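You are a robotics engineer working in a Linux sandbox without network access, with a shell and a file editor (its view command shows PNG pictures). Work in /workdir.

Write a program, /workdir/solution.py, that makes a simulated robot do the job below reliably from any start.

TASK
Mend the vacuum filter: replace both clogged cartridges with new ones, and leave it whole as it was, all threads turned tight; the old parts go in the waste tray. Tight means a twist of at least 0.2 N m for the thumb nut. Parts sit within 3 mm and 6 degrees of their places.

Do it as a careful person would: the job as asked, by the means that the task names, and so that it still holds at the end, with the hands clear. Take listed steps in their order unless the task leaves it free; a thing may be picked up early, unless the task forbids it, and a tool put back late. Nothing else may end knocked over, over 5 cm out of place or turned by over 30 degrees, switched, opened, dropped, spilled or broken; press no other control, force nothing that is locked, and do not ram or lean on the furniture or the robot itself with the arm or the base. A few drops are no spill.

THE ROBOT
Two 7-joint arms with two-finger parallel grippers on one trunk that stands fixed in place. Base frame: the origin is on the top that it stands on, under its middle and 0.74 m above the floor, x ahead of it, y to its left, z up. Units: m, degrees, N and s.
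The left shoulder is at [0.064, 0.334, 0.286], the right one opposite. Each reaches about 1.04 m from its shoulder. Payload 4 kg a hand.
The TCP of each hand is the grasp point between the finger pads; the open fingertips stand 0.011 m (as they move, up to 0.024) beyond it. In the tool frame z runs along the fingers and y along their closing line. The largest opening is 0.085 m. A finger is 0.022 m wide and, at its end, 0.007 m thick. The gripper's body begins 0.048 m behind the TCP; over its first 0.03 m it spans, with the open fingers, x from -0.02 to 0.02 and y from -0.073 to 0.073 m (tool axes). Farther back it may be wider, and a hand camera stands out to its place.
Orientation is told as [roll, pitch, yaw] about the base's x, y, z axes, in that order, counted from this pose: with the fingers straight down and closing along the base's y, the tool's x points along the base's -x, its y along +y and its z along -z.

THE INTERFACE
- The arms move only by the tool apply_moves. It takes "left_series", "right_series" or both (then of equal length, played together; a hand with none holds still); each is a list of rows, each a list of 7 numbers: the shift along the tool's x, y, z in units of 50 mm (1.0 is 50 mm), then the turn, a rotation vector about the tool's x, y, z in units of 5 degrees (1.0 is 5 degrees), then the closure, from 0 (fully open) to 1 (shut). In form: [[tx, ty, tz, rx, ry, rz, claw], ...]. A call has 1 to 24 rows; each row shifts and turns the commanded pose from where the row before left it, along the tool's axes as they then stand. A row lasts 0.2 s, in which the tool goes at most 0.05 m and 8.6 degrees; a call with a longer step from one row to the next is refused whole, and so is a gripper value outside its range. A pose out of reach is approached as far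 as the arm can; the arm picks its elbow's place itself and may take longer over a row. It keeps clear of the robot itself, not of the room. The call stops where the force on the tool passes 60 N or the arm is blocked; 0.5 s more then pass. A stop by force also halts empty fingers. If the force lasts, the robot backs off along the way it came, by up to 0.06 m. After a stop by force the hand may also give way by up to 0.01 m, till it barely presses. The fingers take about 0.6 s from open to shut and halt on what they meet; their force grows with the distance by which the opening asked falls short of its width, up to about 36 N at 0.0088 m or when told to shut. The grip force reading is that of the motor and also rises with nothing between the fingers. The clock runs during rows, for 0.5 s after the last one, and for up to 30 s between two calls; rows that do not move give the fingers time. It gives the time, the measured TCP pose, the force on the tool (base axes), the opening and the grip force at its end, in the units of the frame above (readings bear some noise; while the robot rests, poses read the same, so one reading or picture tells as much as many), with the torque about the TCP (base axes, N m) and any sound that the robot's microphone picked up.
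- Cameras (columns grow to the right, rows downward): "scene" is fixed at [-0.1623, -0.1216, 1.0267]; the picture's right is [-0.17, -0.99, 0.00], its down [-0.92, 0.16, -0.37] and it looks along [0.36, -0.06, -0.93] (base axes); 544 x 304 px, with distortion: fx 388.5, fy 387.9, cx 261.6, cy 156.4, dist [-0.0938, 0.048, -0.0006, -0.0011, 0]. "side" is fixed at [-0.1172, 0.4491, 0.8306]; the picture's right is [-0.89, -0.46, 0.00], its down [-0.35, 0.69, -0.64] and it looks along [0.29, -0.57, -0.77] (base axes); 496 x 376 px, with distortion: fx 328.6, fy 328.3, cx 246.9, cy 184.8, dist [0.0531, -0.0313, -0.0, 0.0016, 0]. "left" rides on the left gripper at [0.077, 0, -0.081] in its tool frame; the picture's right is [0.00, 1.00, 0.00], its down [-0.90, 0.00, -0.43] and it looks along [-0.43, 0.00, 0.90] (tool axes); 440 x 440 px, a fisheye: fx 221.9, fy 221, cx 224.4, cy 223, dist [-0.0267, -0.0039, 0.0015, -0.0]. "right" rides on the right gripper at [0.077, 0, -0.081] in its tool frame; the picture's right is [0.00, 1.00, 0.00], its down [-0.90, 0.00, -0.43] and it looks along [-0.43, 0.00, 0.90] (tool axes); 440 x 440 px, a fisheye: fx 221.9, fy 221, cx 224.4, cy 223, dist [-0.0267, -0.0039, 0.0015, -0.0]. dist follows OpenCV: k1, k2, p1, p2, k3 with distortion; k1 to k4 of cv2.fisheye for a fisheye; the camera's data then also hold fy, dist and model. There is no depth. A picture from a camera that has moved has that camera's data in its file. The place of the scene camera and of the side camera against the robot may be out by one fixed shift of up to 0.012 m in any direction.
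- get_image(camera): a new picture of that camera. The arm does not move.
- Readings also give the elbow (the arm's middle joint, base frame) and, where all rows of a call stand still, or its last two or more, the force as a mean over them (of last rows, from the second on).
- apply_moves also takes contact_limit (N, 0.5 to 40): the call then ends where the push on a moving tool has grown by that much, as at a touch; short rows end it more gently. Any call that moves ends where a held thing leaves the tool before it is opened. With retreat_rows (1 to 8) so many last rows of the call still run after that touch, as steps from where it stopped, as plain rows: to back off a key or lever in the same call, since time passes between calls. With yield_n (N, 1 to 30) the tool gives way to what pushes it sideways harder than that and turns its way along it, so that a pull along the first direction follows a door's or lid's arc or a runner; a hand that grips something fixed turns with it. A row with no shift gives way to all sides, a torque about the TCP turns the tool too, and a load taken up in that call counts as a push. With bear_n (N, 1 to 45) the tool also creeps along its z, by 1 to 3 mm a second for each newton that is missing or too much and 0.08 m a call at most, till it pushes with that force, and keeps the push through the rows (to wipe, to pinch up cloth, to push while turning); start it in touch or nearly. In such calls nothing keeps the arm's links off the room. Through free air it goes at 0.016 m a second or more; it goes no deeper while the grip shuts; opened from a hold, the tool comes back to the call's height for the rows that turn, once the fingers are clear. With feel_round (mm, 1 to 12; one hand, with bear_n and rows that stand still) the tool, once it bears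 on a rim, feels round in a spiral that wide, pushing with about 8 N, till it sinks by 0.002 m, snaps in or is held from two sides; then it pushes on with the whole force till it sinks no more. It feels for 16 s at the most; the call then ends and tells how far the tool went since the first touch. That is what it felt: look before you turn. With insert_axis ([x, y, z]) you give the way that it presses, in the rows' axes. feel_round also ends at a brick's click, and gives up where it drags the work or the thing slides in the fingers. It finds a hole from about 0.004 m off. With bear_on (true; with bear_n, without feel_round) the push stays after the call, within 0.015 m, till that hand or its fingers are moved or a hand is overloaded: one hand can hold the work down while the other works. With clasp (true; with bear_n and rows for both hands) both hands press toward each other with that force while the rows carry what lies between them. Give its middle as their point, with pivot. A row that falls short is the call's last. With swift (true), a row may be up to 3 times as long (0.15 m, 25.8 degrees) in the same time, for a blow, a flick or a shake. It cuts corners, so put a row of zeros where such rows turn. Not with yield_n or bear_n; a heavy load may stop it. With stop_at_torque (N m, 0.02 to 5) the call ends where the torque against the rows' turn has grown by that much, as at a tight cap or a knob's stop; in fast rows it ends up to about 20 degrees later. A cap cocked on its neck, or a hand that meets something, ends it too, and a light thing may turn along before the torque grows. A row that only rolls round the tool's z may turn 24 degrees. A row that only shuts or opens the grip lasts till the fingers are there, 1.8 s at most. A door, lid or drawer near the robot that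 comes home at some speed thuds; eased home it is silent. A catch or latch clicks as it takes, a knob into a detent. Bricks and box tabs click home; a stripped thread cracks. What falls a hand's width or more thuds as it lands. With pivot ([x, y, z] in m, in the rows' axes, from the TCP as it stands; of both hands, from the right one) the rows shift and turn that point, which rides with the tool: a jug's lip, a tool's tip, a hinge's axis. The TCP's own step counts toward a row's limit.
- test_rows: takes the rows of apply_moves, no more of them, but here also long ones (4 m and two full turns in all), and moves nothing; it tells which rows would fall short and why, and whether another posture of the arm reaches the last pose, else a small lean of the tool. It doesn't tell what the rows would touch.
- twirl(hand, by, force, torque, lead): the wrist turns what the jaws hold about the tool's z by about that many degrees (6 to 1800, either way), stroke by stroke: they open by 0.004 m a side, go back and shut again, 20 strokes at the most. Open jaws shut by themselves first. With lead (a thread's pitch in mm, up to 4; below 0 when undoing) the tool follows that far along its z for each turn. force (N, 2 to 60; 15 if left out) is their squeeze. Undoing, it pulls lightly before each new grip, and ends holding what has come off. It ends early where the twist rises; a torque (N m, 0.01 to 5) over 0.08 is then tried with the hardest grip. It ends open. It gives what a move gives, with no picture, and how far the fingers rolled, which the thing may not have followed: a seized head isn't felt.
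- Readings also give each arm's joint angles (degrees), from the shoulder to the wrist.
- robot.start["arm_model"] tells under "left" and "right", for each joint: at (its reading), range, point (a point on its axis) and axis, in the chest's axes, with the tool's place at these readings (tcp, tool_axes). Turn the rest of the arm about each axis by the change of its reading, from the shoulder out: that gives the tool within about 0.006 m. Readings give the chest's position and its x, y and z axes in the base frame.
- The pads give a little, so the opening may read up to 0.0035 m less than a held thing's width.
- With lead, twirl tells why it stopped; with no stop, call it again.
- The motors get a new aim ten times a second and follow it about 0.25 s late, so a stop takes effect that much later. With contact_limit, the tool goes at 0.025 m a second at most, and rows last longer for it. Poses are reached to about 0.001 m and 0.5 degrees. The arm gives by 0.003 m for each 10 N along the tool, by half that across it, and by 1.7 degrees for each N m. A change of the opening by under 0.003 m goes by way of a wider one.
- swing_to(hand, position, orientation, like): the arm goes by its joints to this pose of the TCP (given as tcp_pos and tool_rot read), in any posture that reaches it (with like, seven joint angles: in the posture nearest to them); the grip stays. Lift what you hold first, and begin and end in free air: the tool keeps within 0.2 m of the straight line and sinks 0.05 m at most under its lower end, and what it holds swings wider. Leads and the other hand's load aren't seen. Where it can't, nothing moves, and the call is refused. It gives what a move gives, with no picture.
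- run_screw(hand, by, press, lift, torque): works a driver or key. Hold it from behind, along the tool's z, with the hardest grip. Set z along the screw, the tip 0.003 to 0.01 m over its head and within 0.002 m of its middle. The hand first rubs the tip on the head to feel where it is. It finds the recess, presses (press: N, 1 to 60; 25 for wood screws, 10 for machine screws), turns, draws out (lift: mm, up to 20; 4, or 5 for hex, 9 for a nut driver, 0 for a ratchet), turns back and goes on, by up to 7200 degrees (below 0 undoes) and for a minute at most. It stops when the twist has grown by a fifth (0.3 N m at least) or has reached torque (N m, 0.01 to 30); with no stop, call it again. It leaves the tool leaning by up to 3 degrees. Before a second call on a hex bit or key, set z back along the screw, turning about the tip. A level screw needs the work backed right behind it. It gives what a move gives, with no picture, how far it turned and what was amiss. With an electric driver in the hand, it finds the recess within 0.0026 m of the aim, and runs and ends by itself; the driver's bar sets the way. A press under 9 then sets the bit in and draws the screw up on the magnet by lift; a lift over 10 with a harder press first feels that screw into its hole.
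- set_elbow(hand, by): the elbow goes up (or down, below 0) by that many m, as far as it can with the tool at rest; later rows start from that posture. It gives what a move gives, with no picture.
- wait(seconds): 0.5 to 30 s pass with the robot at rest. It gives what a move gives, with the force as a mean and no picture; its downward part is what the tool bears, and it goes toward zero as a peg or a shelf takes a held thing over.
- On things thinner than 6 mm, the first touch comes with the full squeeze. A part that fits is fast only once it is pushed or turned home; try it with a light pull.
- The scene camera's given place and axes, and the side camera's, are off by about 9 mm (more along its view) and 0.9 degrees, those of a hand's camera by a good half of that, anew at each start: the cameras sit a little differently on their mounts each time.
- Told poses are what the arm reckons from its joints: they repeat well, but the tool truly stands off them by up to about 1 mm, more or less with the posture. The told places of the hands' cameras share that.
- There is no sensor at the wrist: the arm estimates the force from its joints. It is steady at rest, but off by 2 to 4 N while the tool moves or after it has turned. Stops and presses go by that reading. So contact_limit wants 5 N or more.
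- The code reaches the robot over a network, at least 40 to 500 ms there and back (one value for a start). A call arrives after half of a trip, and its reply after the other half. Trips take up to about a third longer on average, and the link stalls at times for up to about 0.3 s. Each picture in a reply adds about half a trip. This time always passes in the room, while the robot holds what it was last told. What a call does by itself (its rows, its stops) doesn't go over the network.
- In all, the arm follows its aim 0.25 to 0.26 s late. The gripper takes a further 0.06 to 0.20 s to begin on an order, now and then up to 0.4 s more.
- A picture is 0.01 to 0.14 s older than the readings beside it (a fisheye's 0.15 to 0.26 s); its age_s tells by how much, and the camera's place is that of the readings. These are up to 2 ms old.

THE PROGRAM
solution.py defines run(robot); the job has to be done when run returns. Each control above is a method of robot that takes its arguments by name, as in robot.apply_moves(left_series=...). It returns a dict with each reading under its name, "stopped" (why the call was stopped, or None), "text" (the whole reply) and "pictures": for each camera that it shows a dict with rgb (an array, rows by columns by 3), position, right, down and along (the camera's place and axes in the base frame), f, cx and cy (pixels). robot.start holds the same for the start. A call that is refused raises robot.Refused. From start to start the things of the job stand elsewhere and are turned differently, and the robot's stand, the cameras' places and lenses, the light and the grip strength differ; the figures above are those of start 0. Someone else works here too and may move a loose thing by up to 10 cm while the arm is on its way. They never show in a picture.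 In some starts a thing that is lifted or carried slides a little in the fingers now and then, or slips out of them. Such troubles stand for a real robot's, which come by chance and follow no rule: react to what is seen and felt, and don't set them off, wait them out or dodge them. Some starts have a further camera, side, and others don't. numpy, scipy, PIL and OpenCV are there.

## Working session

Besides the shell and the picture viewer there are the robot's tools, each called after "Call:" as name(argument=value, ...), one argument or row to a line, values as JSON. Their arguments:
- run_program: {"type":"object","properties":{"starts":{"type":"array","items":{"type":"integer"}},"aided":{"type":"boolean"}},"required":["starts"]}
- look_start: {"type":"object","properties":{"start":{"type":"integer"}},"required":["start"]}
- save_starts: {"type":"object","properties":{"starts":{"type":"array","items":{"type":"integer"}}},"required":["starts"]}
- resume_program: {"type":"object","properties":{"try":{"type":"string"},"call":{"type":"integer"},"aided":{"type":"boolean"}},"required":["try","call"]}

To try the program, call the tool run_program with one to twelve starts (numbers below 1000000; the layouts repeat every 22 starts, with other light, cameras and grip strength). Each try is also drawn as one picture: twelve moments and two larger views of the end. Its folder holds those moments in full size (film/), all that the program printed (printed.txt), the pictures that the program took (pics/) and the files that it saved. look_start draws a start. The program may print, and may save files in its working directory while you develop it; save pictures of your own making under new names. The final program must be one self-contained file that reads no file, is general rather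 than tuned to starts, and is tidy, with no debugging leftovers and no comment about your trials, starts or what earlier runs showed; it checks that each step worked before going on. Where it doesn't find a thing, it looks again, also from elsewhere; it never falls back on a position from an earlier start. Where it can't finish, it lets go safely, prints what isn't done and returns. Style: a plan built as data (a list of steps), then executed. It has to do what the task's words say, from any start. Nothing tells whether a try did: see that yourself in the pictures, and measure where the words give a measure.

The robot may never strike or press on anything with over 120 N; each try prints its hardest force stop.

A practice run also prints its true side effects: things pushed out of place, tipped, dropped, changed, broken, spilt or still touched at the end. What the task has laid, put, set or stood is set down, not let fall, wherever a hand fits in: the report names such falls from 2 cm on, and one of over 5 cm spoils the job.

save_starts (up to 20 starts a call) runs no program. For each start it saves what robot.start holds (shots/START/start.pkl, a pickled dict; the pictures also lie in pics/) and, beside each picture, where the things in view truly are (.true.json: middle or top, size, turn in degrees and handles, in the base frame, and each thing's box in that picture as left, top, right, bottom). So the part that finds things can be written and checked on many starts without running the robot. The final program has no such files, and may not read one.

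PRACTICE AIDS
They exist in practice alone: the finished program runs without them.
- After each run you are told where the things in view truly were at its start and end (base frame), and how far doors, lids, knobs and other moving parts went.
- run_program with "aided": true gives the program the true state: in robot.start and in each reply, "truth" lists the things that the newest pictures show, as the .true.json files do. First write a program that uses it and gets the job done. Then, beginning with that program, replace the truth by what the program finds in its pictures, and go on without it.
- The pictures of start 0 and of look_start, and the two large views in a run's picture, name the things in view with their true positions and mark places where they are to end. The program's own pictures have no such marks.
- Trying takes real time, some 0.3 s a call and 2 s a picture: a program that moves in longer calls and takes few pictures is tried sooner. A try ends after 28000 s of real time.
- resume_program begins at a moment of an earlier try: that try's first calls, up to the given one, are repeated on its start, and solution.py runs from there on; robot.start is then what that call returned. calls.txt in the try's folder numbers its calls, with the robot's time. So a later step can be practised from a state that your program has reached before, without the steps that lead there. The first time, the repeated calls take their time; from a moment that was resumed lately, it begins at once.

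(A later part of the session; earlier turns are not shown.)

```bash
pkill -f orc.py; cd /workdir; ls; wc -l src/*; cat src/p0* src/p1*
```

```text
dev
final_v1.py
pics
runs
shots
solution.py
src
src_old
src_v14
src_v15
src_v16
start0
tab.py
v
  140 src/p0_head.py
   65 src/p1_parts.py
  216 src/p2_vision.py
  182 src/p3_reach.py
  139 src/p4_arm.py
  238 src/p5_bench.py
  587 src/p6_job.py
   53 src/p7_plan.py
 1620 total
"""Mend the vacuum filter: renew both cartridges and leave the filter whole and tight.

The hand cameras find each thing by fitting its outline; a small model of the arms and the
bench picks the hand and its way; PLAN, near the end, lists the steps that run() executes.
Lengths are in m and angles in degrees, in the robot's base frame, unless a name says otherwise.
"""
import copy
import itertools
from collections import namedtuple

import cv2
import numpy as np
from scipy.spatial.transform import Rotation

# ---------------------------------------------------------------- geometry

X, Y, Z = np.eye(3)
FINGERS_DOWN = np.diag([-1.0, 1.0, -1.0])


def unit(v):
    return v / (np.linalg.norm(v, axis=-1, keepdims=True) + 1e-12)


def length(v):
    return np.linalg.norm(v, axis=-1)


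def wrap(angle, period=360.0):
    return (angle + period / 2) % period - period / 2


def turn(axis, angle):
    return Rotation.from_rotvec(np.asarray(axis, float) * angle, degrees=True).as_matrix()


def angle_between(a, b):
    return np.degrees(np.arccos(np.clip((unit(a) * unit(b)).sum(-1), -1, 1)))


def bearing(v):
    return np.degrees(np.arctan2(v[..., 1], v[..., 0]))


class Pose:
    """A place p and axes R (as columns)."""

    def __init__(self, p=(0, 0, 0), R=np.eye(3)):
        self.p, self.R = np.array(p, float), np.array(R, float)

    def __call__(self, points):
        return np.asarray(points, float) @ self.R.T + self.p

    def __mul__(self, other):
        return Pose(self(other.p), self.R @ other.R)

    def inverse(self):
        return Pose(-self.p @ self.R, self.R.T)

    def shifted(self, by):
        return Pose(self.p + by, self.R)

    def at_height(self, z):
        return Pose([self.p[0], self.p[1], z], self.R)

    def nudged(self, step):
        """Shifted by step[:3] and turned about its own place by the rotation vector step[3:]."""
        return Pose(self.p + step[:3], turn(step[3:], 1) @ self.R)

    @property
    def yaw(self):
        return bearing(self.R[:, 0])

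    @property
    def tilt(self):
        return angle_between(self.R[:, 2], Z)


def flat(x, y, yaw=0.0, z=0.0):
    return Pose([x, y, z], turn(Z, yaw))


def ring(radius, *heights, x=0.0, count=40):
    a = np.arange(count) * 2 * np.pi / count
    return np.vstack([np.c_[x + radius * np.cos(a), radius * np.sin(a), np.full(count, z)] for z in heights])


def corners(xs, ys, zs):
    return np.array(list(itertools.product(xs, ys, zs)), float)


def slab(long, wide, *heights):
    return corners((-long / 2, long / 2), (-wide / 2, wide / 2), heights)


def grid(xs, ys, step):
    """Points on the bench, between the limits xs and ys."""
    return corners(np.arange(xs[0], xs[1] + 1e-6, step), np.arange(ys[0], ys[1] + 1e-6, step), [0])


class Solid:
    """A box whose upright edges are rounded by radius; so also a cylinder."""

    def __init__(self, pose, size, radius=0.0):
        self.pose, self.size, self.radius = pose, size, radius
        self.half = np.array(size) / 2 - [radius, radius, 0]

    def moved(self, pose):
        return Solid(pose * self.pose, self.size, self.radius)

    def points(self):
        inner = corners(*zip(-self.half, self.half))
        return self.pose((inner[:, None] + ring(self.radius, 0, count=12)).reshape(-1, 3))

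    def distance(self, points):
        local = self.pose.R.T @ points.reshape(-1, 3).T
        x, y, z = abs(local - (self.pose.p @ self.pose.R)[:, None]) - self.half[:, None]
        return beyond(beyond(x, y) - self.radius, z).reshape(points.shape[:-1])


def beyond(a, b):
    """How far a point is outside a corner, given how far it is outside each of its two faces."""
    return np.sqrt(np.maximum(a, 0) ** 2 + np.maximum(b, 0) ** 2) + np.minimum(np.maximum(a, b), 0)


def standing(size, radius=0.0, x=0.0, y=0.0):
    return Solid(Pose([x, y, size[2] / 2]), size, radius)


def rod(a, b, radius):
    a, b = np.array(a, float), np.array(b, float)
    axes = Rotation.align_vectors([b - a], [Z])[0].as_matrix()
    return Solid(Pose((a + b) / 2, axes), (2 * radius, 2 * radius, length(b - a)), radius)


def tip_reach(opening):
    """How far the fingertips stand beyond the TCP: they swing on links as they shut."""
    return 0.011 + 0.0532 * (np.sqrt(1 - ((opening / 2 - 0.0049) / 0.0572) ** 2) - 0.7536)


# ---------------------------------------------------------------- the things

# A convex piece of a thing's outline: its corner points, and whether it shows as darker, lighter
# or redder than what lies round it, or as a thin dark line. A piece with no shade only hides.
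Piece = namedtuple("Piece", "points shade")

# A kind of thing, about the middle of its foot: its size, the solids to keep clear of, its outline,
# the yaws at which to look for it (only one if it is round), and how it may lie after a fall.
Kind = namedtuple("Kind", "size body outline yaws rests", defaults=[()])

# A way to rest: the tilt, the outline that then shows, and what a match of it counts extra.
Rest = namedtuple("Rest", "tilt outline bonus")

# A part's place on the manifold: how far along it, the height of the part's foot when it is home,
# and the height from which it has to be lowered straight.
Slot = namedtuple("Slot", "x home entry")


def round_kind(width, height, outline, *rests):
    return Kind((width, width, height), [standing((width, width, height), width / 2)], outline, [0], rests)


SEAT, STUD, STUD_TOP, ENDS = 0.042, 0.094, 0.116, (1, -1)
TRAY_FLOOR, PITCH = 0.004, 0.001

KNOB, COLLAR = Piece(ring(0.0128, 0.006, 0.018), "dark"), Piece(ring(0.009, 0, 0.006), "light")
PAD, RIM, LIP = Piece(ring(0.014, 0.068), "dark"), Piece(ring(0.0288, 0, 0.005), "dark"), Piece(ring(0.0283, 0.002), "line")
SOOT = [Piece(ring(0.019, 0, 0.056), "dark")]
CAPS = [Piece(ring(0.019, 0, 0.003), "dark"), Piece(ring(0.013, 0.003, 0.053), None), Piece(ring(0.019, 0.053, 0.056), "dark")]

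NUT = round_kind(0.027, 0.018, [KNOB], Rest(90, [KNOB, COLLAR], 0.1), Rest(180, [KNOB, COLLAR], 0.15))
BOWL = round_kind(0.056, 0.068, [LIP, PAD], Rest(90, [RIM, PAD], -0.05), Rest(180, [LIP], -0.1))
CLOGGED = round_kind(0.038, 0.056, SOOT, Rest(90, SOOT, 0))
FRESH = round_kind(0.038, 0.056, CAPS, Rest(90, CAPS, 0))
YOKE = Kind((0.216, 0.028, 0.012), [standing((0.216, 0.028, 0.012))],
            [Piece(slab(0.216, 0.028, 0, 0.012), "red")], range(-180, 0, 5))
MANIFOLD = Kind((0.264, 0.09, STUD_TOP),
                [standing((0.22, 0.09, 0.03)), standing((0.264, 0.016, 0.024))]
                + [standing((0.006, 0.006, STUD_TOP), 0.003, end * STUD) for end in ENDS]
                + [standing((0.016, 0.016, 0.05), 0.008, end * SEAT) for end in ENDS],
                [Piece(slab(0.22, 0.09, 0.03), "light")]
                + [Piece(ring(0.024, 0.03, 0.035, x=end * SEAT), "dark") for end in ENDS]
                + [Piece(ring(0.003, 0.03, STUD_TOP, x=end * STUD, count=8), None) for end in ENDS], range(-180, 0, 5))
TRAY = Kind((0.16, 0.12, 0.03),
            [standing((0.006, 0.12, 0.03), x=end * 0.077) for end in ENDS]
            + [standing((0.16, 0.006, 0.03), y=end * 0.057) for end in ENDS],
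            [Piece(Solid(Pose(0.03 * Z), (0.16, 0.12, 0), 0.01).points(), "light")], range(-180, 0, 5))
LEAFLET = Kind((0.42, 0.193, 0.265),
               [standing((0.42, 0.193, 0.006)), Solid(Pose([0, -0.021, 0.135], turn(X, -30)), (0.42, 0.01, 0.3))],
               [Piece(np.array([[x, *edge] for x in (-0.21, 0.21) for edge in ((-0.0965, 0.005), (0.054, 0.265))]), "light")],
               range(-135, -44, 3))

NUT_SLOTS = [Slot(end * STUD, 0.11, STUD_TOP) for end in ENDS]
BOWL_SLOTS = [Slot(end * SEAT, 0.03, 0.091) for end in ENDS]
CARTRIDGE_SLOTS = [Slot(end * SEAT, 0.035, 0.053) for end in ENDS]
INVENTORY = {
    "manifold": (MANIFOLD, None), "leaflet": (LEAFLET, None), "tray": (TRAY, None),
    "yoke": (YOKE, Slot(0.0, 0.098, STUD_TOP)),
    **{f"{name} {n}": (kind, slot)
       for name, kind, slots in [("nut", NUT, NUT_SLOTS), ("bowl", BOWL, BOWL_SLOTS),
                                 ("old cartridge", CLOGGED, CARTRIDGE_SLOTS), ("new cartridge", FRESH, CARTRIDGE_SLOTS)]
       for n, slot in enumerate(slots, 1)},
}
```

```bash
cd /workdir; cat src/p2* src/p3*
```

```text
# ---------------------------------------------------------------- vision

Fit = namedtuple("Fit", "pose match seen")

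SLIDE_AND_TURN = np.array([[*X * 0.02, 0, 0, 0], [*Y * 0.02, 0, 0, 0], [0, 0, 0, *Z * 10]])
ANY_WAY = np.diag([0.02, 0.02, 0.02, 10, 10, 10])
TILE = 0.1
MOUNT_DOUBT = np.array([0.005, 0.005, 0.005, 0.5, 0.5, 0.5])


def hull_from(eye, points):
    """The corner points on the outline of a convex piece as seen from eye, in their order."""
    rays = unit(points - eye)
    ahead = unit(rays.mean(0))
    right = unit(np.cross(ahead, X if abs(ahead[0]) < 0.7 else Y))
    plane = rays @ np.c_[right, np.cross(ahead, right)] / np.maximum(rays @ ahead, 0.05)[:, None]
    return points[cv2.convexHull(plane.astype(np.float32), returnPoints=False)[:, 0]]


def along(hull, spacing):
    """Evenly spaced points of a closed outline, and its direction at each."""
    sides = np.roll(hull, -1, 0) - hull
    ends = np.cumsum(length(sides))
    count = max(16, int(ends[-1] / spacing))
    at = (np.arange(count) + 0.5) * ends[-1] / count
    side = np.searchsorted(ends, at)
    direction = unit(sides[side])
    return hull[side] + sides[side] - direction * (ends[side] - at)[:, None], direction


def behind(eye, hull, points, margin):
    """Which points are seen inside the outline, or within margin (radians) of it."""
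    inward = unit(np.cross(hull - eye, np.roll(hull, -1, 0) - eye))
    return (unit(points - eye) @ inward.T).min(1) > -margin


def gripper_pieces(opening):
    """The gripper as its own camera sees it, in the tool frame."""
    half, tip = opening / 2, tip_reach(opening)
    finger = [np.vstack([corners((-0.011, 0.011), (half, half + 0.008), [tip]),
                         corners((-0.011, 0.011), (half, half + 0.018), [tip - 0.025, tip - 0.045])]),
              np.vstack([corners((-0.02, 0.02), (half + 0.002, half + 0.034), [tip - 0.04, tip - 0.055]),
                         corners((-0.02, 0.02), (0.006, 0.075), [-0.085])])]
    return finger + [points * [1, -1, 1] for points in finger] + [corners((-0.02, 0.03), (-0.04, 0.04), (-0.06, -0.11))]


class View:
    """One picture of a hand's camera. mount is how far that camera sits off its told place,
    or None while that isn't known."""

    def __init__(self, picture, tool, opening, mount):
        self.picture, self.tool, self.calibrated = picture, tool, mount is not None
        self.hidden = [tool(points) for points in gripper_pieces(opening)]
        r, g, b = cv2.split(cv2.GaussianBlur(picture["rgb"].astype(np.float32), (0, 0), 0.7))
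        self.light = 0.6 * r + 0.4 * g
        self.shades = {"light": 0.4 * r + 0.6 * g, "dark": -self.light, "line": -self.light,
                       "red": r - 2.5 * g + 1.5 * b}
        self.set_mount(mount if self.calibrated else np.zeros(6))

    def set_mount(self, mount):
        self.mount, self.camera = mount, self.camera_at(mount)
        self.eye = self.camera.p
        clear = np.zeros(self.light.shape, np.uint8)
        cv2.circle(clear, (round(self.picture["cx"]), round(self.picture["cy"])), round(1.03 * self.picture["f"]), 1, -1)
        for points in self.hidden:
            outline = [self.project(along(hull_from(self.eye, points), 0.003)[0]).round().astype(np.int32)]
            cv2.fillPoly(clear, outline, 0)
            cv2.polylines(clear, outline, True, 0, 7 if mount.any() else 24)
        self.clear = clear.astype(np.float32)

    def without(self, hidden):
        """The same view, blind where these convex sets of points show."""
        view = copy.copy(self)
        view.hidden = self.hidden + [np.minimum(points, [np.inf, np.inf, self.eye[2] - 0.005]) for points in hidden]
        view.set_mount(self.mount)
        return view

    def camera_at(self, mount):
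        told = Pose(self.picture["position"], np.c_[self.picture["right"], self.picture["down"], self.picture["along"]])
        return told * Pose().nudged(mount)

    def project(self, points, camera=None):
        camera = camera or self.camera
        q = (points - camera.p) @ camera.R
        off = np.hypot(q[..., 0], q[..., 1]) + 1e-12
        angle = np.arctan2(off, q[..., 2])
        scale = angle * np.polyval([*self.picture["dist"][3::-1], 1], np.minimum(angle, 1.6) ** 2) / off
        return q[..., :2] * scale[..., None] * [self.picture["f"], self.picture["fy"]] + [self.picture["cx"], self.picture["cy"]]

    @staticmethod
    def sample(image, pixels):
        grid = np.atleast_3d(pixels.T).T.astype(np.float32)
        return cv2.remap(image, grid[..., 0], grid[..., 1], cv2.INTER_LINEAR).reshape(pixels.shape[:-1])

    def shows(self, pixels):
        return self.sample(self.clear, pixels) > 0.99

    def outline(self, model, pose, spacing=0.014):
        """For each piece of a model: its shade, and those points of its outline that the other
        pieces leave free, with their pixels and outward normals."""
        eye = pose.inverse()(self.eye)
        hulls = [hull_from(eye, piece.points) for piece in model]
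        middles = pose([piece.points.mean(0) for piece in model])
        front = middles[:, 2] - 0.02 * length(middles - self.eye)
        for n, piece in enumerate(model):
            if not piece.shade:
                continue
            points, direction = along(hulls[n], spacing * (1 + (piece.shade == "line")) * length(middles[n] - self.eye))
            free = np.ones(len(points), bool)
            for k, other in enumerate(model):
                alike = other.shade == piece.shade
                if k != n and other.shade != "line" and (alike or front[k] > front[n]):
                    free &= ~behind(eye, hulls[k], points, 0.004 if alike else 0.015)
            if free.any():
                pixels = self.project(pose(points[free]))
                tangents = unit(self.project(pose(points[free] + 1e-4 * direction[free])) - pixels)
                yield piece.shade, points[free], pixels, tangents[:, ::-1] * [1, -1]

    def contrast(self, shade, pixels, normals, width=1.0):
        """How clearly an edge of this shade runs through each pixel; nan where that can't be seen."""
        image = self.shades[shade]
        across = normals * (width + (shade == "line"))
        inner, outer = self.sample(image, pixels - across), self.sample(image, pixels + across)
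        drop = 1.5 * (self.sample(image, pixels) - np.maximum(inner, outer)) if shade == "line" else inner - outer
        shown = self.shows(pixels - across) & self.shows(pixels + across)
        return np.where(shown, drop, np.nan), self.sample(self.light, pixels) + 25

    def edges(self, model, pose, reach):
        """For the visible outline of a model: its points, the nearest fitting edge within reach
        pixels of each, the outward normals and the contrasts; and the share that is in the picture."""
        steps = np.arange(-reach - 0.5, reach + 0.51, 0.5)
        found, expected = [], 0
        for shade, points, pixels, normals in self.outline(model, pose):
            expected += len(points)
            shown = self.shows(pixels + 2 * normals) & self.shows(pixels - 2 * normals)
            if not shown.any():
                continue
            points, pixels, normals = points[shown], pixels[shown], normals[shown]
            drop, light = self.contrast(shade, pixels[:, None] + steps[:, None] * normals[:, None], normals[:, None])
            drop, each = np.nan_to_num(drop), np.arange(len(points))
            best = 1 + (drop * (1 - 0.4 * (steps / reach) ** 2))[:, 1:-1].argmax(1)
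            before, peak, after = (drop[each, best + k] for k in (-1, 0, 1))
            shift = steps[best] + np.clip(0.25 * (after - before) / (2 * peak - before - after + 1e-6), -0.5, 0.5)
            found.append((points, pixels + shift[:, None] * normals, normals, peak / light[each, best]))
        if not found:
            return np.zeros((0, 3)), np.zeros((0, 2)), np.zeros((0, 2)), np.zeros(0), 0.0
        columns = [np.concatenate(column) for column in zip(*found)]
        return (*columns, len(columns[0]) / expected)


def matching_share(agreement, slopes):
    """The share of an outline that agrees with the picture. It has to agree in every direction:
    a long thing that has been shifted lengthwise still fits with its sides, but not with its ends."""
    weights = (unit(slopes) @ ring(1, 0, count=18)[:, :slopes.shape[1]].T) ** 2 + 1e-6
    return min(agreement.mean(), 1.5 * (agreement @ weights / weights.sum(0)).min())


def fit(views, model, pose, freedom, reaches=(5, 3, 2), fit_mount=False):
    """Move a model, by the rows of freedom, till its outline lies on the edges in the views.
    With fit_mount the camera's seat is fitted too, and the views are left with it."""
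    count, swell, match, seen = len(freedom), 0.0, 0.0, 0.0
    mount = views[0].mount.copy()
    total = np.r_[np.zeros(count + 1), mount / MOUNT_DOUBT if fit_mount else []]
    for reach in reaches:
        edges = [view.edges(model, pose, reach) for view in views]
        contrast = np.concatenate([edge[3] for edge in edges])
        if len(contrast) < 8:
            return Fit(pose, 0.0, 0.0)

        def misses(step):
            moved = pose.nudged(step[:count] @ freedom)
            cameras = [view.camera_at(mount + step[-6:] * MOUNT_DOUBT) if fit_mount else None for view in views]
            return np.concatenate([((view.project(moved(points), camera) - pixels) * normals).sum(1)
                                   for view, camera, (points, pixels, normals, _, _) in zip(views, cameras, edges)]
                                  ) + swell + 0.05 * step[count]

        step = np.zeros(len(total))
        miss = misses(step)
        slopes = np.column_stack([(misses(probe * 1e-3) - miss) * 1e3 for probe in np.eye(len(total))])
        trust = np.clip((contrast - 0.04) / 0.12, 0, 1)
        for scale in np.linspace(0.7 * reach, 0.15 * reach + 0.2, 6):
            weighted = slopes.T * (4 * trust / (1 + ((miss + slopes @ step) / scale) ** 2) ** 2)
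            step = -np.linalg.solve(weighted @ slopes + np.eye(len(total)), weighted @ miss + total)
        total += step
        pose, swell = pose.nudged(step[:count] @ freedom), swell + 0.05 * step[count]
        if fit_mount:
            mount = mount + step[-6:] * MOUNT_DOUBT
            for view in views:
                view.set_mount(mount)
        match = matching_share(trust * np.clip(2 - abs(miss + slopes @ step) / 0.7, 0, 1), slopes[:, :min(count, 2)])
        seen = np.mean([edge[4] for edge in edges])
    return Fit(pose, match, seen)


def scan(view, bare, model, attitudes, tiles, count=4):
    """The likeliest few poses of a model that rests in one of the attitudes on one of the tiles,
    at a place which the view bare shows."""
    guesses = []
    for tile in tiles:
        shifts = grid((-TILE / 2, TILE / 2), (-TILE / 2, TILE / 2), 0.011 * length(tile - view.eye))
        shifts = shifts[bare.shows(view.project(tile + shifts))]
        if not len(shifts):
            continue
        for attitude in attitudes:
            pose, votes = attitude.shifted(tile), []
            for shade, points, pixels, normals in view.outline(model, pose, 0.05):
                slopes = np.array([view.project(pose(points) + 1e-3 * axis) - pixels for axis in (X, Y)]) * 1e3
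                moved = (pixels + np.tensordot(shifts[:, :2], slopes, 1)).astype(np.float32)
                drop, light = view.contrast(shade, moved, normals.astype(np.float32), 2.0)
                votes.append(np.nan_to_num(np.clip(drop / light / 0.3, -0.3, 1)))
            if votes:
                score = np.hstack(votes).mean(1)
                guesses.append((score.max(), pose.shifted(shifts[score.argmax()])))
    return [pose for _, pose in sorted(guesses, key=lambda guess: -guess[0])[:count]]


# ---------------------------------------------------------------- reach and clearance

POST = [rod((0, 0, 0), (0, 0, 0.09), 0.052),
        Solid(Pose((-0.015, 0, 0.095)), (0.172, 0.058, 0.04), 0.01),
        rod((-0.008, 0, 0.1), (-0.17, 0, 0.76), 0.022),
        Solid(Pose((-0.12, 0, 0.82)), (0.14, 0.16, 0.14))]
SELF_GAP = 0.008
BLOCKED = 1000.0
WAITING_BEARING = 100
SIGHT = 0.56


def tool_axes(heading, lean=0.0):
    """Fingers down, with the camera toward heading; a lean above 0 tips the fingers toward it."""
    heading, lean = np.broadcast_arrays(np.radians(heading), np.radians(lean))
    out = np.stack([np.cos(heading), np.sin(heading), 0 * heading], -1)
    c, s = np.cos(lean)[..., None], np.sin(lean)[..., None]
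    return np.stack([c * out + s * Z, np.cross(out, Z), s * out - c * Z], -1)


def heading_and_lean(R):
    out = unit(np.cross(Z, R[..., 1]))
    return bearing(out), np.degrees(np.arctan2((R[..., 2] * out).sum(-1), -R[..., 2, 2]))


def hand_balls(opening):
    """Balls (x, y, z, radius) that fill the fingers, gripper, cameras and wrist, in the tool frame."""
    half, tip = opening / 2, tip_reach(opening)
    side = np.array([[-0.006, half + 0.004, tip - 0.005, 0.005], [0.006, half + 0.004, tip - 0.005, 0.005],
                     [0, half + 0.008, tip - 0.02, 0.012], [0, half + 0.012, tip - 0.036, 0.015],
                     [0, half + 0.018, tip - 0.054, 0.02], [0, 0.034 + 0.45 * half, -0.063, 0.024],
                     [0.052, 0.024, -0.155, 0.026]])
    middle = [[0, 0, -0.085, 0.038], [0, 0, -0.125, 0.042], [0, 0, -0.165, 0.044], [0, 0, -0.205, 0.042],
              [0, 0, -0.245, 0.042], [0, 0, -0.3, 0.058], [0.08, 0, -0.088, 0.024]]
    return np.vstack([side, side * [1, -1, 1, 1], middle])


def carried(p, R, balls):
    """The middles of the balls at each of many tool poses."""
    return p[..., None, :] + np.einsum("...ij,kj->...ki", R, balls[:, :3])


def gap(solids, centres, radii):
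    """The least room between the solids and each set of balls."""
    return np.min([(solid.distance(centres) - radii).min(-1) for solid in solids], 0)


def in_sight(p, R, cells, feet):
    """For many tool poses: which cells the hand's camera sees past its fingers and the arms' columns."""
    eyes = p + R @ [0.077, 0, -0.081]
    rays = cells - eyes[:, None]
    ways = unit(rays) @ R
    seen = (ways @ [-0.43, 0, 0.9] > 0.64) & (ways[..., 0] > -0.5 * ways[..., 2]) & (length(rays) < SIGHT)
    for foot in feet:
        to_foot = (foot - eyes)[:, None, :2]
        share = np.clip((to_foot * rays[..., :2]).sum(-1) / length(rays[..., :2]) ** 2, 0, 1)
        seen &= length(share[..., None] * rays[..., :2] - to_foot) > 0.07
    return seen


class Linkage:
    """The geometry of one arm, from the model that the robot gives."""

    def __init__(self, model, chest):
        self.at, self.axes = np.array(model["at"]), unit(np.array(model["axis"]))
        self.points = np.array(model["point"]) + chest
        self.limits = np.array(model["range"])[:, 1]
        self.foot = self.points[0] * [1, 1, 0]
        self.shoulder = self.foot + Z * self.points[1, 2]
        self.upper, self.fore, self.hand = length(np.diff([*self.points[1::2], model["tcp"] + chest], axis=0))
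        self.roll_sign = -np.sign(self.axes[6] @ np.array(model["tool_axes"])[:, 2])
        self.wrist_sign = np.sign(self.axes[4] @ (self.points[5] - self.points[3]))
        aside = np.sign(self.foot[1]) * WAITING_BEARING
        self.waiting_pose = Pose(self.foot + 0.36 * tool_axes(aside)[:, 0] + 0.37 * Z, tool_axes(aside))
        self.waiting_angles = self.angles(self.waiting_pose)

    def solids(self, angles):
        """The arm as the other one has to keep clear of it."""
        moved, points, axes = Pose(), [], []
        for point, axis, change in zip(self.points, self.axes, np.array(angles) - self.at):
            points.append(moved(point))
            axes.append(moved.R @ axis)
            moved = moved * Pose(point, turn(axis, change)) * Pose(-point)
        shoulder, elbow, wrist = points[1::2]
        return [self.column(), rod(shoulder - 0.068 * axes[1], shoulder + 0.068 * axes[1], 0.05),
                rod(shoulder, elbow, 0.058), rod(elbow - 0.068 * axes[3], elbow + 0.068 * axes[3], 0.05),
                rod(elbow, wrist, 0.055), rod(wrist, wrist + (self.hand + 0.03) * unit(points[6] - wrist), 0.1)]

    def column(self):
        return rod(self.foot, self.shoulder + 0.046 * Z, 0.048)

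    def posture(self, p, R):
        """For many tool poses, with the elbow up: the elbows, the wrists and the degrees to spare
        at the tightest joint."""
        wrist = p - self.hand * R[..., 2]
        span, toward = length(wrist - self.shoulder), unit(wrist - self.shoulder)
        bend = (span ** 2 - self.upper ** 2 - self.fore ** 2) / (2 * self.upper * self.fore)
        bend = np.degrees(np.arccos(np.clip(bend, -1, 1)))
        forward = np.clip((self.upper ** 2 - self.fore ** 2 + span ** 2) / (2 * span), 0, self.upper)[..., None]
        elbow = self.shoulder + forward * toward + np.sqrt(self.upper ** 2 - forward ** 2) * unit(Z - toward * toward[..., 2:])
        nod = angle_between(wrist - elbow, R[..., 2])
        roll = bearing(np.einsum("...i,...ij->...j", wrist - elbow, R))
        aside = length((wrist - self.shoulder)[..., :2])
        spare = [self.limits[0] - 30 - abs(bearing(toward)), (aside - 0.15) * 200,
                 self.limits[3] - bend, (self.upper + self.fore - 0.004 - span) * 300,
                 self.limits[5] - nod, nod - 15, self.limits[6] - 15 - abs(roll)]
        return elbow, wrist, np.min(spare, 0)

    def angles(self, pose):
        """The joint angles that reach a tool pose with the elbow up."""
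        elbow, wrist, _ = self.posture(pose.p, pose.R)
        around = bearing(wrist - self.foot)
        out = tool_axes(around)[:, 0]
        upper, fore = (np.degrees(np.arctan2(link @ out, link[2])) for link in (elbow - self.shoulder, wrist - elbow))
        hand = (turn(Z, around) @ turn(Y, fore)).T @ pose.R @ turn(Z, 180)
        wrist_angles = Rotation.from_matrix(hand).as_euler("ZYZ", degrees=True) * [self.wrist_sign, 1, -self.roll_sign]
        return np.r_[around * np.sign(self.axes[0, 2]), upper, 0, fore - upper, wrist_angles]

    def strain(self, p, R, balls, things, robot, margin):
        """How cramped many tool poses are: 0 with room to spare, steeply more near a limit, and BLOCKED
        or more out of reach or touching."""
        elbow, wrist, spare = self.posture(p, R)
        share = np.linspace(0, 1, 6)[:, None]
        links = np.concatenate([elbow[..., None, :] + share * (end - elbow)[..., None, :]
                                for end in (wrist, self.shoulder)], -2)
        hand = carried(p, R, balls)
        gaps = ([gap([solid], hand, balls[:, 3] + 0.003) for solid in things]
                + [gap([solid], hand, balls[:, 3] + margin) for solid in robot + [self.column()]]
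                + [gap(things + robot, links, 0.06 + margin)])
        want = np.maximum(1 - np.array([*np.array(gaps) / 0.025, (spare - 2) / 15]), 0)
        return np.where(want.max(0) > 1, BLOCKED * want.max(0), (want ** 2 + 5 * want ** 8).sum(0))

    def way(self, start, goal, roll, inner, rise, haste):
        """Tool poses from start to goal. The wrist goes straight, but no nearer than inner to the arm's
        foot, and higher by rise. The hand turns early or late, by haste, and so that the last joint,
        which reads roll, does not pass its stop."""
        ends, rests = [], []
        for pose in (start, goal):
            heading, lean = heading_and_lean(pose.R)
            wrist = pose.p - self.hand * pose.R[:, 2] - self.foot
            ends.append([length(wrist[:2]), bearing(wrist), pose.p[2], wrap(heading - bearing(wrist)), lean])
            rests.append(Rotation.from_matrix(tool_axes(heading, lean).T @ pose.R).as_rotvec())
        radius, around, height, twist, lean = np.array(ends).T
        twist[0] = roll * self.roll_sign + wrap(twist[0] - roll * self.roll_sign)

        def between(pair, share):
            return pair[0] + np.multiply.outer(share, pair[1] - pair[0])

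        def arch(share):
            return np.minimum(2.5 * np.sin(np.pi * share), 1)

        fine, swing = np.linspace(0, 1, 200), np.radians(np.clip(abs(around[1] - around[0]), 1, 150))
        straight = radius.prod() * np.sin(swing) / (radius[0] * np.sin(fine * swing) + radius[1] * np.sin((1 - fine) * swing))
        least = np.minimum(straight, inner)
        track = np.maximum(straight, least + arch(fine) * (inner - least))[:, None] * tool_axes(between(around, fine))[..., 0]
        gone = np.r_[0, np.cumsum(length(np.diff(track, axis=0)) + 1e-5)]
        share = np.linspace(0, 1, 33)
        track = np.column_stack([np.interp(share * gone[-1], gone, column) for column in track.T])
        R = tool_axes(bearing(track) + between(twist, share ** haste), between(lean, share ** haste))
        R = R @ Rotation.from_rotvec(between(rests, share)).as_matrix()
        p = self.foot + track + self.hand * R[..., 2]
        p[:, 2] = between(height, share) + rise * arch(share)
        return p, R


def stations(p, R, stride, swing):
    """Evenly spaced poses along a way, at most stride apart and turned by swing; the first is its start."""
    turns = Rotation.from_matrix(R)
    steps = (turns[:-1].inv() * turns[1:]).as_rotvec(degrees=True)
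    effort = np.r_[0, np.cumsum(np.maximum(length(np.diff(p, axis=0)) / stride, length(steps) / swing) + 1e-6)]
    at = np.interp(np.linspace(0, effort[-1], int(np.ceil(effort[-1])) + 1), effort, np.arange(len(p)))
    index = np.minimum(at.astype(int), len(p) - 2)
    return [Pose(p[i] + share * (p[i + 1] - p[i]), R[i] @ turn(steps[i], share)) for i, share in zip(index, at - index)]


def rows_along(p, R, claw, stride):
    """Rows for apply_moves that follow the poses."""
    poses = stations(p, R, stride, 8.4)
    moves = [a.inverse() * b for a, b in zip(poses, poses[1:])]
    return [np.r_[move.p / 0.05, Rotation.from_matrix(move.R).as_rotvec(degrees=True) / 5, claw].tolist() for move in moves]
```

```bash
cd /workdir; cat src/p4* src/p5*
```

```text
# ---------------------------------------------------------------- the arms

WIDE_OPEN = 0.085
GRIP_SLACK = 0.006
TOUCH = 6.0
NOTCH = 5


class Mishap(Exception):
    """Something went otherwise than meant; the step may be tried again from where things stand."""


class Refusal(Mishap):
    """The robot refused a call, and nothing moved."""


class Arm:
    """One arm's controls. load is the thing in its fingers."""

    def __init__(self, robot, side, readings):
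        self.robot, self.side, self.readings = robot, side, readings
        self.linkage = Linkage(robot.start["arm_model"][side], np.array(robot.start["chest position"]))
        self.claw, self.mount, self.load = 0.0, None, None

    def read(self, name):
        return np.array(self.readings[f"{self.side}_{name}"])

    @property
    def pose(self):
        return Pose(self.read("tcp_pos"), Rotation.from_euler("xyz", self.read("tool_rot"), degrees=True).as_matrix() @ FINGERS_DOWN)

    def call(self, control, **arguments):
        try:
            reply = getattr(self.robot, control)(**arguments)
        except self.robot.Refused as refusal:
            raise Refusal(f"{control} was refused: {refusal}") from refusal
        self.readings.update(reply)
        if self.load and self.read("opening") < self.load.width - GRIP_SLACK:
            thing = self.let_go()
            thing.lose(missed=False)
            raise Mishap(f"{thing.name} slipped out of the fingers")
        return reply

    def play(self, rows, **limits):
        """Run the rows; tell whether one of the limits ended them."""
        for first in range(0, len(rows), 24):
            stopped = self.call("apply_moves", **{f"{self.side}_series": rows[first:first + 24]}, **limits)["stopped"]
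            if stopped and not limits:
                raise Mishap(f"the {self.side} arm was stopped: {stopped}")
            if stopped:
                return True
        return False

    def still(self, count=1):
        return [[0.0] * 6 + [self.claw]] * count

    def line(self, goal, stride=0.03, **limits):
        here = self.pose
        return self.play(rows_along(np.array([here.p, goal.p]), np.array([here.R, goal.R]), self.claw, stride), **limits)

    def swing(self, goal):
        """Go to a near pose by the joints, which keeps the elbow up; or straight, if that is refused."""
        orientation = Rotation.from_matrix(goal.R @ FINGERS_DOWN).as_euler("xyz", degrees=True)
        try:
            stopped = self.call("swing_to", hand=self.side, position=goal.p.tolist(), orientation=orientation.tolist(),
                                like=self.linkage.angles(goal).tolist())["stopped"]
        except Refusal:
            stopped = self.line(goal)
        if stopped:
            raise Mishap(f"the {self.side} arm was stopped: {stopped}")

    def roll(self, by, lead=0.0):
        """Turn the hand clockwise about its own axis, and follow a thread of that lead."""
        count = int(np.ceil(abs(by) / 22))
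        self.play([[0, 0, by / count / 360 * lead / 0.05, 0, 0, by / count / 5, self.claw] for _ in range(count)])

    def settle(self, goal):
        """Go straight to goal, then halve what error is left: the joints overshoot in tiny steps."""
        if length(goal.p - self.pose.p) > 0.0015 or angle_between(goal.R.T, self.pose.R.T).max() > 1:
            self.line(goal, 0.012 if self.load else 0.03)
        for _ in range(3):
            here = self.pose
            error = np.r_[goal.p - here.p, Rotation.from_matrix(goal.R @ here.R.T).as_rotvec(degrees=True)]
            if length(error[:3]) > 0.0005 or length(error[3:]) > 0.4:
                self.line(here.nudged(error / 2))

    def feel_down(self, height, stride):
        """Go straight down to a height; tell whether something is in the way. The force reading is
        rough, so a touch counts only when it is felt twice at one place."""
        touch = None
        for _ in range(8):
            if not self.line(self.pose.at_height(height), stride, contact_limit=TOUCH):
                return False
            if touch is not None and abs(self.pose.p[2] - touch) < 0.0006:
                break
            touch = self.pose.p[2]
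        return True

    def feel_round(self):
        """Let the held part find its seat, from where it touches."""
        self.play(self.still(5), bear_n=8, feel_round=4)

    def open_to(self, opening):
        self.claw = float(np.clip(1 - opening / WIDE_OPEN, 0, 1))
        self.play(self.still(2))

    def take_up(self, thing):
        """Shut the fingers on a thing, which they centre between them."""
        self.open_to(0.0)
        if abs(self.read("opening") - thing.width) > GRIP_SLACK:
            self.open_to(thing.gape)
            thing.lose()
            raise Mishap(f"the fingers did not find {thing.name}")
        thing.put(thing.pose, self)
        thing.local.p[1] = 0.0
        self.load, thing.fallen, thing.berth, thing.misses = thing, False, 0, []

    def let_go(self, bearer=None):
        thing, self.load = self.load, None
        thing.put(thing.pose, bearer)
        return thing

    def twirl(self, by, **settings):
        """Turn a nut; tell how far the fingers rolled, and why they stopped if they did."""
        reply = self.call("twirl", hand=self.side, by=by, lead=float(np.sign(by)) * 1000 * PITCH, **settings)
        self.claw = float(1 - self.read("opening") / WIDE_OPEN)
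        return reply["fingers rolled"], reply["stopped"] or ""

    def notch(self):
        """Turn the hand a little clockwise; tell the torque against that."""
        self.roll(NOTCH)
        return self.call("wait", seconds=0.5)[f"{self.side}_ft_torque"][2]

    def snap(self):
        self.call("wait", seconds=0.5)
        picture = self.call("get_image", camera=self.side)["pictures"][self.side]
        return View(dict(picture, side=self.side), self.pose, self.read("opening"), self.mount)


# ---------------------------------------------------------------- what is known of the bench

AREA = ((-0.1, 0.5), (-0.6, 0.6))
GOOD_MATCH, FAIR_MATCH = 0.55, 0.3
MOVED, CLOSE = 0.008, 0.23
FINGER_ROOM = 0.022

# Spots on a bearer (None for the bench), and what speaks against each.
Places = namedtuple("Places", "bearer spots cost")


class Thing:
    """A thing and where it is. local is its pose on what bears it: a thing, an arm or the bench (None).
    It is lost while its place isn't known, fallen while it may lie any way up, slid while it may sit
    askew in the fingers, and settled once it has been put down and checked. gape is how wide the
    fingers open for it, berth how much it matters to keep other things away from it, and misses
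    are the places where it was sought in vain."""

    def __init__(self, name, kind, slot):
        self.name, self.kind, self.slot = name, kind, slot
        self.round, self.width, self.height = len(kind.yaws) == 1, kind.size[1], kind.size[2]
        self.on, self.local = None, None
        self.lost, self.fallen, self.slid, self.settled = True, False, False, False
        self.gape, self.berth, self.misses = self.width + FINGER_ROOM, 2 * (kind is FRESH), []

    def put(self, pose, on=None):
        self.on, self.local = on, on.pose.inverse() * pose if on else pose
        self.lost = False

    def lose(self, fallen=True, missed=True):
        """Note that it has left the place where it was thought to be."""
        self.put(self.pose)
        self.lost, self.settled = True, False
        self.fallen |= fallen
        if missed and self.slot:
            self.misses.append(self.middle)

    @property
    def pose(self):
        return self.on.pose * self.local if self.on else self.local

    @property
    def middle(self):
        return self.pose(self.height / 2 * Z)

    @property
    def axis(self):
        """The way that it is round about, or else its long side."""
        return self.pose.R[:, 2 if self.round else 0]

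    def solids(self):
        return [solid.moved(self.pose) for solid in self.kind.body]

    def levels(self):
        """The heights of its lowest and highest points."""
        heights = np.vstack([solid.points() for solid in self.solids()])[:, 2]
        return heights.min(), heights.max()

    def balls(self, grip):
        """Balls that fill it, in the frame of a tool that holds it at the pose grip."""
        if self.round:
            middles, radius = corners([0], [0], (self.height / 4, self.height * 3 / 4)), np.hypot(self.width / 2, self.height / 4)
        else:
            middles, radius = corners(np.linspace(-0.46, 0.46, 12) * self.kind.size[0], [0], [self.height / 2]), 0.64 * self.width
        return np.c_[grip(middles), np.full(len(middles), radius)]

    def twins(self, pose):
        """A pose, and the one turned end for end if that is the same for this thing."""
        if self.kind in (NUT, BOWL):
            return [pose]
        return [pose, pose * (Pose(self.height * Z, turn(Y, 180)) if self.round else flat(0, 0, 180))]

    def rests(self):
        """The ways in which it may be resting."""
        return [Rest(0, self.kind.outline, 0), *(self.kind.rests if self.fallen else ())]

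    def rest_at(self, pose):
        return min([*self.rests(), *self.kind.rests], key=lambda rest: abs(rest.tilt - pose.tilt))

    def attitudes(self, rest):
        """Its poses when it rests in that way, with its middle over the origin."""
        if not rest.tilt:
            return [flat(0, 0, yaw) for yaw in self.kind.yaws]
        tipped = Pose(R=turn(Y, rest.tilt)) * Pose(-self.height / 2 * Z)
        if rest.tilt == 180:
            return [tipped.shifted(self.height / 2 * Z)]
        return [flat(0, 0, yaw, self.width / 2) * tipped for yaw in range(0, 360, 15)]


class Bench:
    def __init__(self, stand):
        self.things = {name: Thing(name, *entry) for name, entry in INVENTORY.items()}
        self.manifold, self.leaflet, self.tray = (self.things[name] for name in ("manifold", "leaflet", "tray"))
        self.stand, self.wall = stand, 0.42
        for thing in self.things.values():
            if thing.slot and thing.kind is not FRESH:
                self.seat(thing)

    def seat(self, thing, height=None):
        thing.on, thing.local, thing.lost = self.manifold, Pose([thing.slot.x, 0, height or thing.slot.home]), False

    def others(self, but=None):
        """The things that stand at known places."""
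        return [thing for thing in self.things.values() if thing is not but and not thing.lost
                and not isinstance(thing.on, Arm) and not (thing.on and thing.on.lost)]

    def solids(self, but=None):
        return [solid for thing in self.others(but) for solid in thing.solids()]

    def room(self):
        """The bench top, and the bounds to keep within: the wall behind the leaflet, and more
        distance from it beside the bench, where no camera has checked."""
        return [Solid(Pose(-Z), (4, 4, 2)), Solid(Pose((self.wall + 1) * X), (2, 4, 4)), Solid(Pose(-1.3 * X), (2, 4, 4)),
                *(Solid(Pose([max(self.wall - 0.065, 0.385) + 1, side * 1.4, 0]), (2, 2, 4)) for side in ENDS)]

    def top(self):
        """The space over the part of the bench that lies between the arms' feet and the wall."""
        return standing((self.wall - 0.04, 0.68, 0.2), x=self.wall / 2 - 0.02)

    def model(self, thing, pose):
        """A thing's outline; the manifold's includes its nuts and yoke, and is hidden by its cartridges."""
        riders = [part for part in self.things.values() if part.on is thing is self.manifold and part.kind is not BOWL]
        return thing.rest_at(pose).outline + [
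            Piece(part.local(piece.points), piece.shade if part.kind in (NUT, YOKE) else None) for part in riders
            for piece in (part.kind.outline if part.kind is not FRESH else CLOGGED.outline)]

    def blockers(self, thing):
        """The solids of other things that may hide a thing; the bowls are clear."""
        return [solid for other in self.others(thing) if other.kind is not BOWL and not other.on is thing is self.manifold
                for solid in other.solids()]

    def bare(self, view, thing):
        """The view, where it shows the bare bench or the thing."""
        return view.without([solid.points() for solid in self.stand + self.blockers(thing)])

    def lookalikes(self, thing):
        """The pieces of other things that could be taken for a thing."""
        return [other.pose(piece.points) for other in self.others(thing) if not other.on is thing is self.manifold
                for piece in other.kind.outline if piece.shade == thing.kind.outline[-1].shade]

    def single_out(self, view, thing, pose=None):
        """The view without what could hide a thing, were it at pose, or be taken for it."""
        if not pose and (thing.on is self.manifold or isinstance(thing.on, Arm)):
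            return view.without([solid.points() for solid in POST[:3]])
        targets = (pose or thing.pose)(corners(*np.outer(thing.kind.size[:2], (-0.4, 0, 0.4)), [min(thing.height / 2, 0.03)]))
        rays = targets + np.arange(0.01, 0.3, 0.004)[:, None, None] * unit(view.eye - targets)
        in_front = [solid for solid in self.blockers(thing) if solid.distance(rays).min() < 0.002]
        return view.without(self.lookalikes(thing) + [solid.points() for solid in self.stand + in_front])

    def measure(self, view, thing):
        return fit([self.single_out(view, thing)], self.model(thing, thing.pose), thing.pose, SLIDE_AND_TURN)

    def guesses(self, view, thing, within):
        """Likely poses of a thing on the bench; after a fall also on the manifold."""
        tiles = grid(*AREA, TILE)
        tiles = tiles[length(tiles - view.eye) < 0.68]
        if thing.local:
            tiles = tiles[length((tiles - thing.middle)[:, :2]) < within + 0.7 * TILE]
        grounds, guesses = [(self.bare(view, thing), tiles)], []
        if thing.fallen:
            guesses += [thing.pose] * (not thing.lost)
            grounds.append((view, self.manifold.pose(corners((-0.06, 0, 0.06), [0], [0.03]))))
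        plain = view.without(self.lookalikes(thing))
        for (bare, tiles), rest in itertools.product(grounds, thing.rests()):
            attitudes = thing.attitudes(rest)
            guesses += scan(plain, bare, [piece for piece in self.model(thing, attitudes[0]) if piece.shade], attitudes, tiles)
        return guesses

    def candidates(self, view, thing, within, least):
        """Fits of a thing to what a view shows on the bench, within some distance of where it was."""
        propped = thing.fallen and not thing.round
        freedom, reaches = (ANY_WAY, (14, 10, 8, 6, 4, 3, 2)) if propped else (SLIDE_AND_TURN, (6, 4, 3, 2))
        for guess in self.guesses(view, thing, within):
            found = fit([self.single_out(view, thing, guess)], self.model(thing, guess), guess, freedom, reaches, not view.calibrated)
            middle = found.pose(thing.height / 2 * Z)
            near = not thing.local or length((middle - thing.middle)[:2]) < within
            misses = sum(length(middle - miss) < 0.012 for miss in thing.misses)
            if near and found.seen > 0.5 and found.match * min(found.seen / 0.8, 1) > least + 0.2 * misses:
                yield found

    def detect(self, view, thing, within=np.inf, least=GOOD_MATCH):
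        """Search a view for a thing; note its place if it shows."""
        fits = list(self.candidates(view, thing, within, least))
        if not fits:
            return False
        pose = max(fits, key=lambda found: found.match * found.seen + thing.rest_at(found.pose).bonus).pose
        if thing.local:
            pose = max(thing.twins(pose), key=lambda twin: twin.R[:, 2 * thing.round] @ thing.pose.R[:, 2 * thing.round])
        in_tray = thing.slot and not self.tray.lost and standing(TRAY.size).moved(self.tray.pose).distance(pose(thing.height / 2 * Z)) < 0.005
        thing.put(*((pose.shifted(TRAY_FLOOR * Z), self.tray) if in_tray else (pose,)))
        return True

    def notice(self, view):
        """Follow any thing that the view shows to have been moved; tell which."""
        moved = []
        for thing in self.others():
            distance = length(thing.middle - view.eye)
            if thing.on or distance > 0.5:
                continue
            before, found, blur = thing.pose, self.measure(view, thing), max(MOVED, 0.04 * distance)
            gone = found.seen > 0.6 and (found.match < FAIR_MATCH or length(found.pose.p - before.p) > blur)
            if gone and self.detect(view, thing, 0.12, max(GOOD_MATCH, found.match - 0.02)) and length(thing.pose.p - before.p) > blur:
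                moved.append(thing.name)
        return moved

    def sight(self, view, thing):
        """Take a thing's exact place from a view of it; from a close one also which way up it has fallen."""
        middle, axis, found = thing.middle, thing.pose.R[:, 2], self.measure(view, thing)
        if found.seen < 0.15:
            return
        doubtful = found.match < GOOD_MATCH or (thing.fallen and length(middle - view.eye) < CLOSE)
        if not (doubtful and any(self.detect(view, thing, within) for within in (0.03, 0.12))):
            if found.match < FAIR_MATCH:
                thing.lose(fallen=False)
                raise Mishap(f"{thing.name} is not where it was")
            thing.put(found.pose, thing.on)
        if length(thing.middle - middle) > MOVED or angle_between(thing.pose.R[:, 2], axis) > 25:
            raise Mishap(f"{thing.name} has been moved")

    def in_hand(self, view, thing):
        """Where a view shows a held thing, if it is at the height that it should have."""
        ahead = np.cross(Z, view.tool.R[:, 1])
        freedom = np.array([[*ahead * 0.02, 0, 0, 0]]) if thing.round else SLIDE_AND_TURN
        return fit([self.single_out(view, thing)], thing.kind.outline, thing.pose, freedom, (12, 8, 5, 3, 2))

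    def places(self, thing, bearer):
        """Where the foot of a thing could go on a bearer."""
        if bearer is self.manifold:
            return Places(bearer, bearer.pose([[thing.slot.x, 0, thing.slot.home]]), np.zeros(1))
        if bearer is self.tray:
            return Places(bearer, bearer.pose(corners((-0.04, 0.04), (-0.018, 0, 0.018), [TRAY_FLOOR])), np.zeros(6))
        spots = grid((0.02, self.wall - 0.06), (-0.32, 0.32), 0.016)
        taken = self.stand + self.solids(thing) + [standing(TRAY.size).moved(self.tray.pose)]
        spots = spots[gap(taken, spots[:, None] + 0.01 * Z, 0) > thing.width / 2 + 0.008]
        crowding = sum(other.berth * np.maximum(1 - length(spots - other.middle) / 0.2, 0) for other in self.others(thing))
        return Places(None, spots, 3 * length(spots - thing.middle * [1, 1, 0]) + crowding)
```

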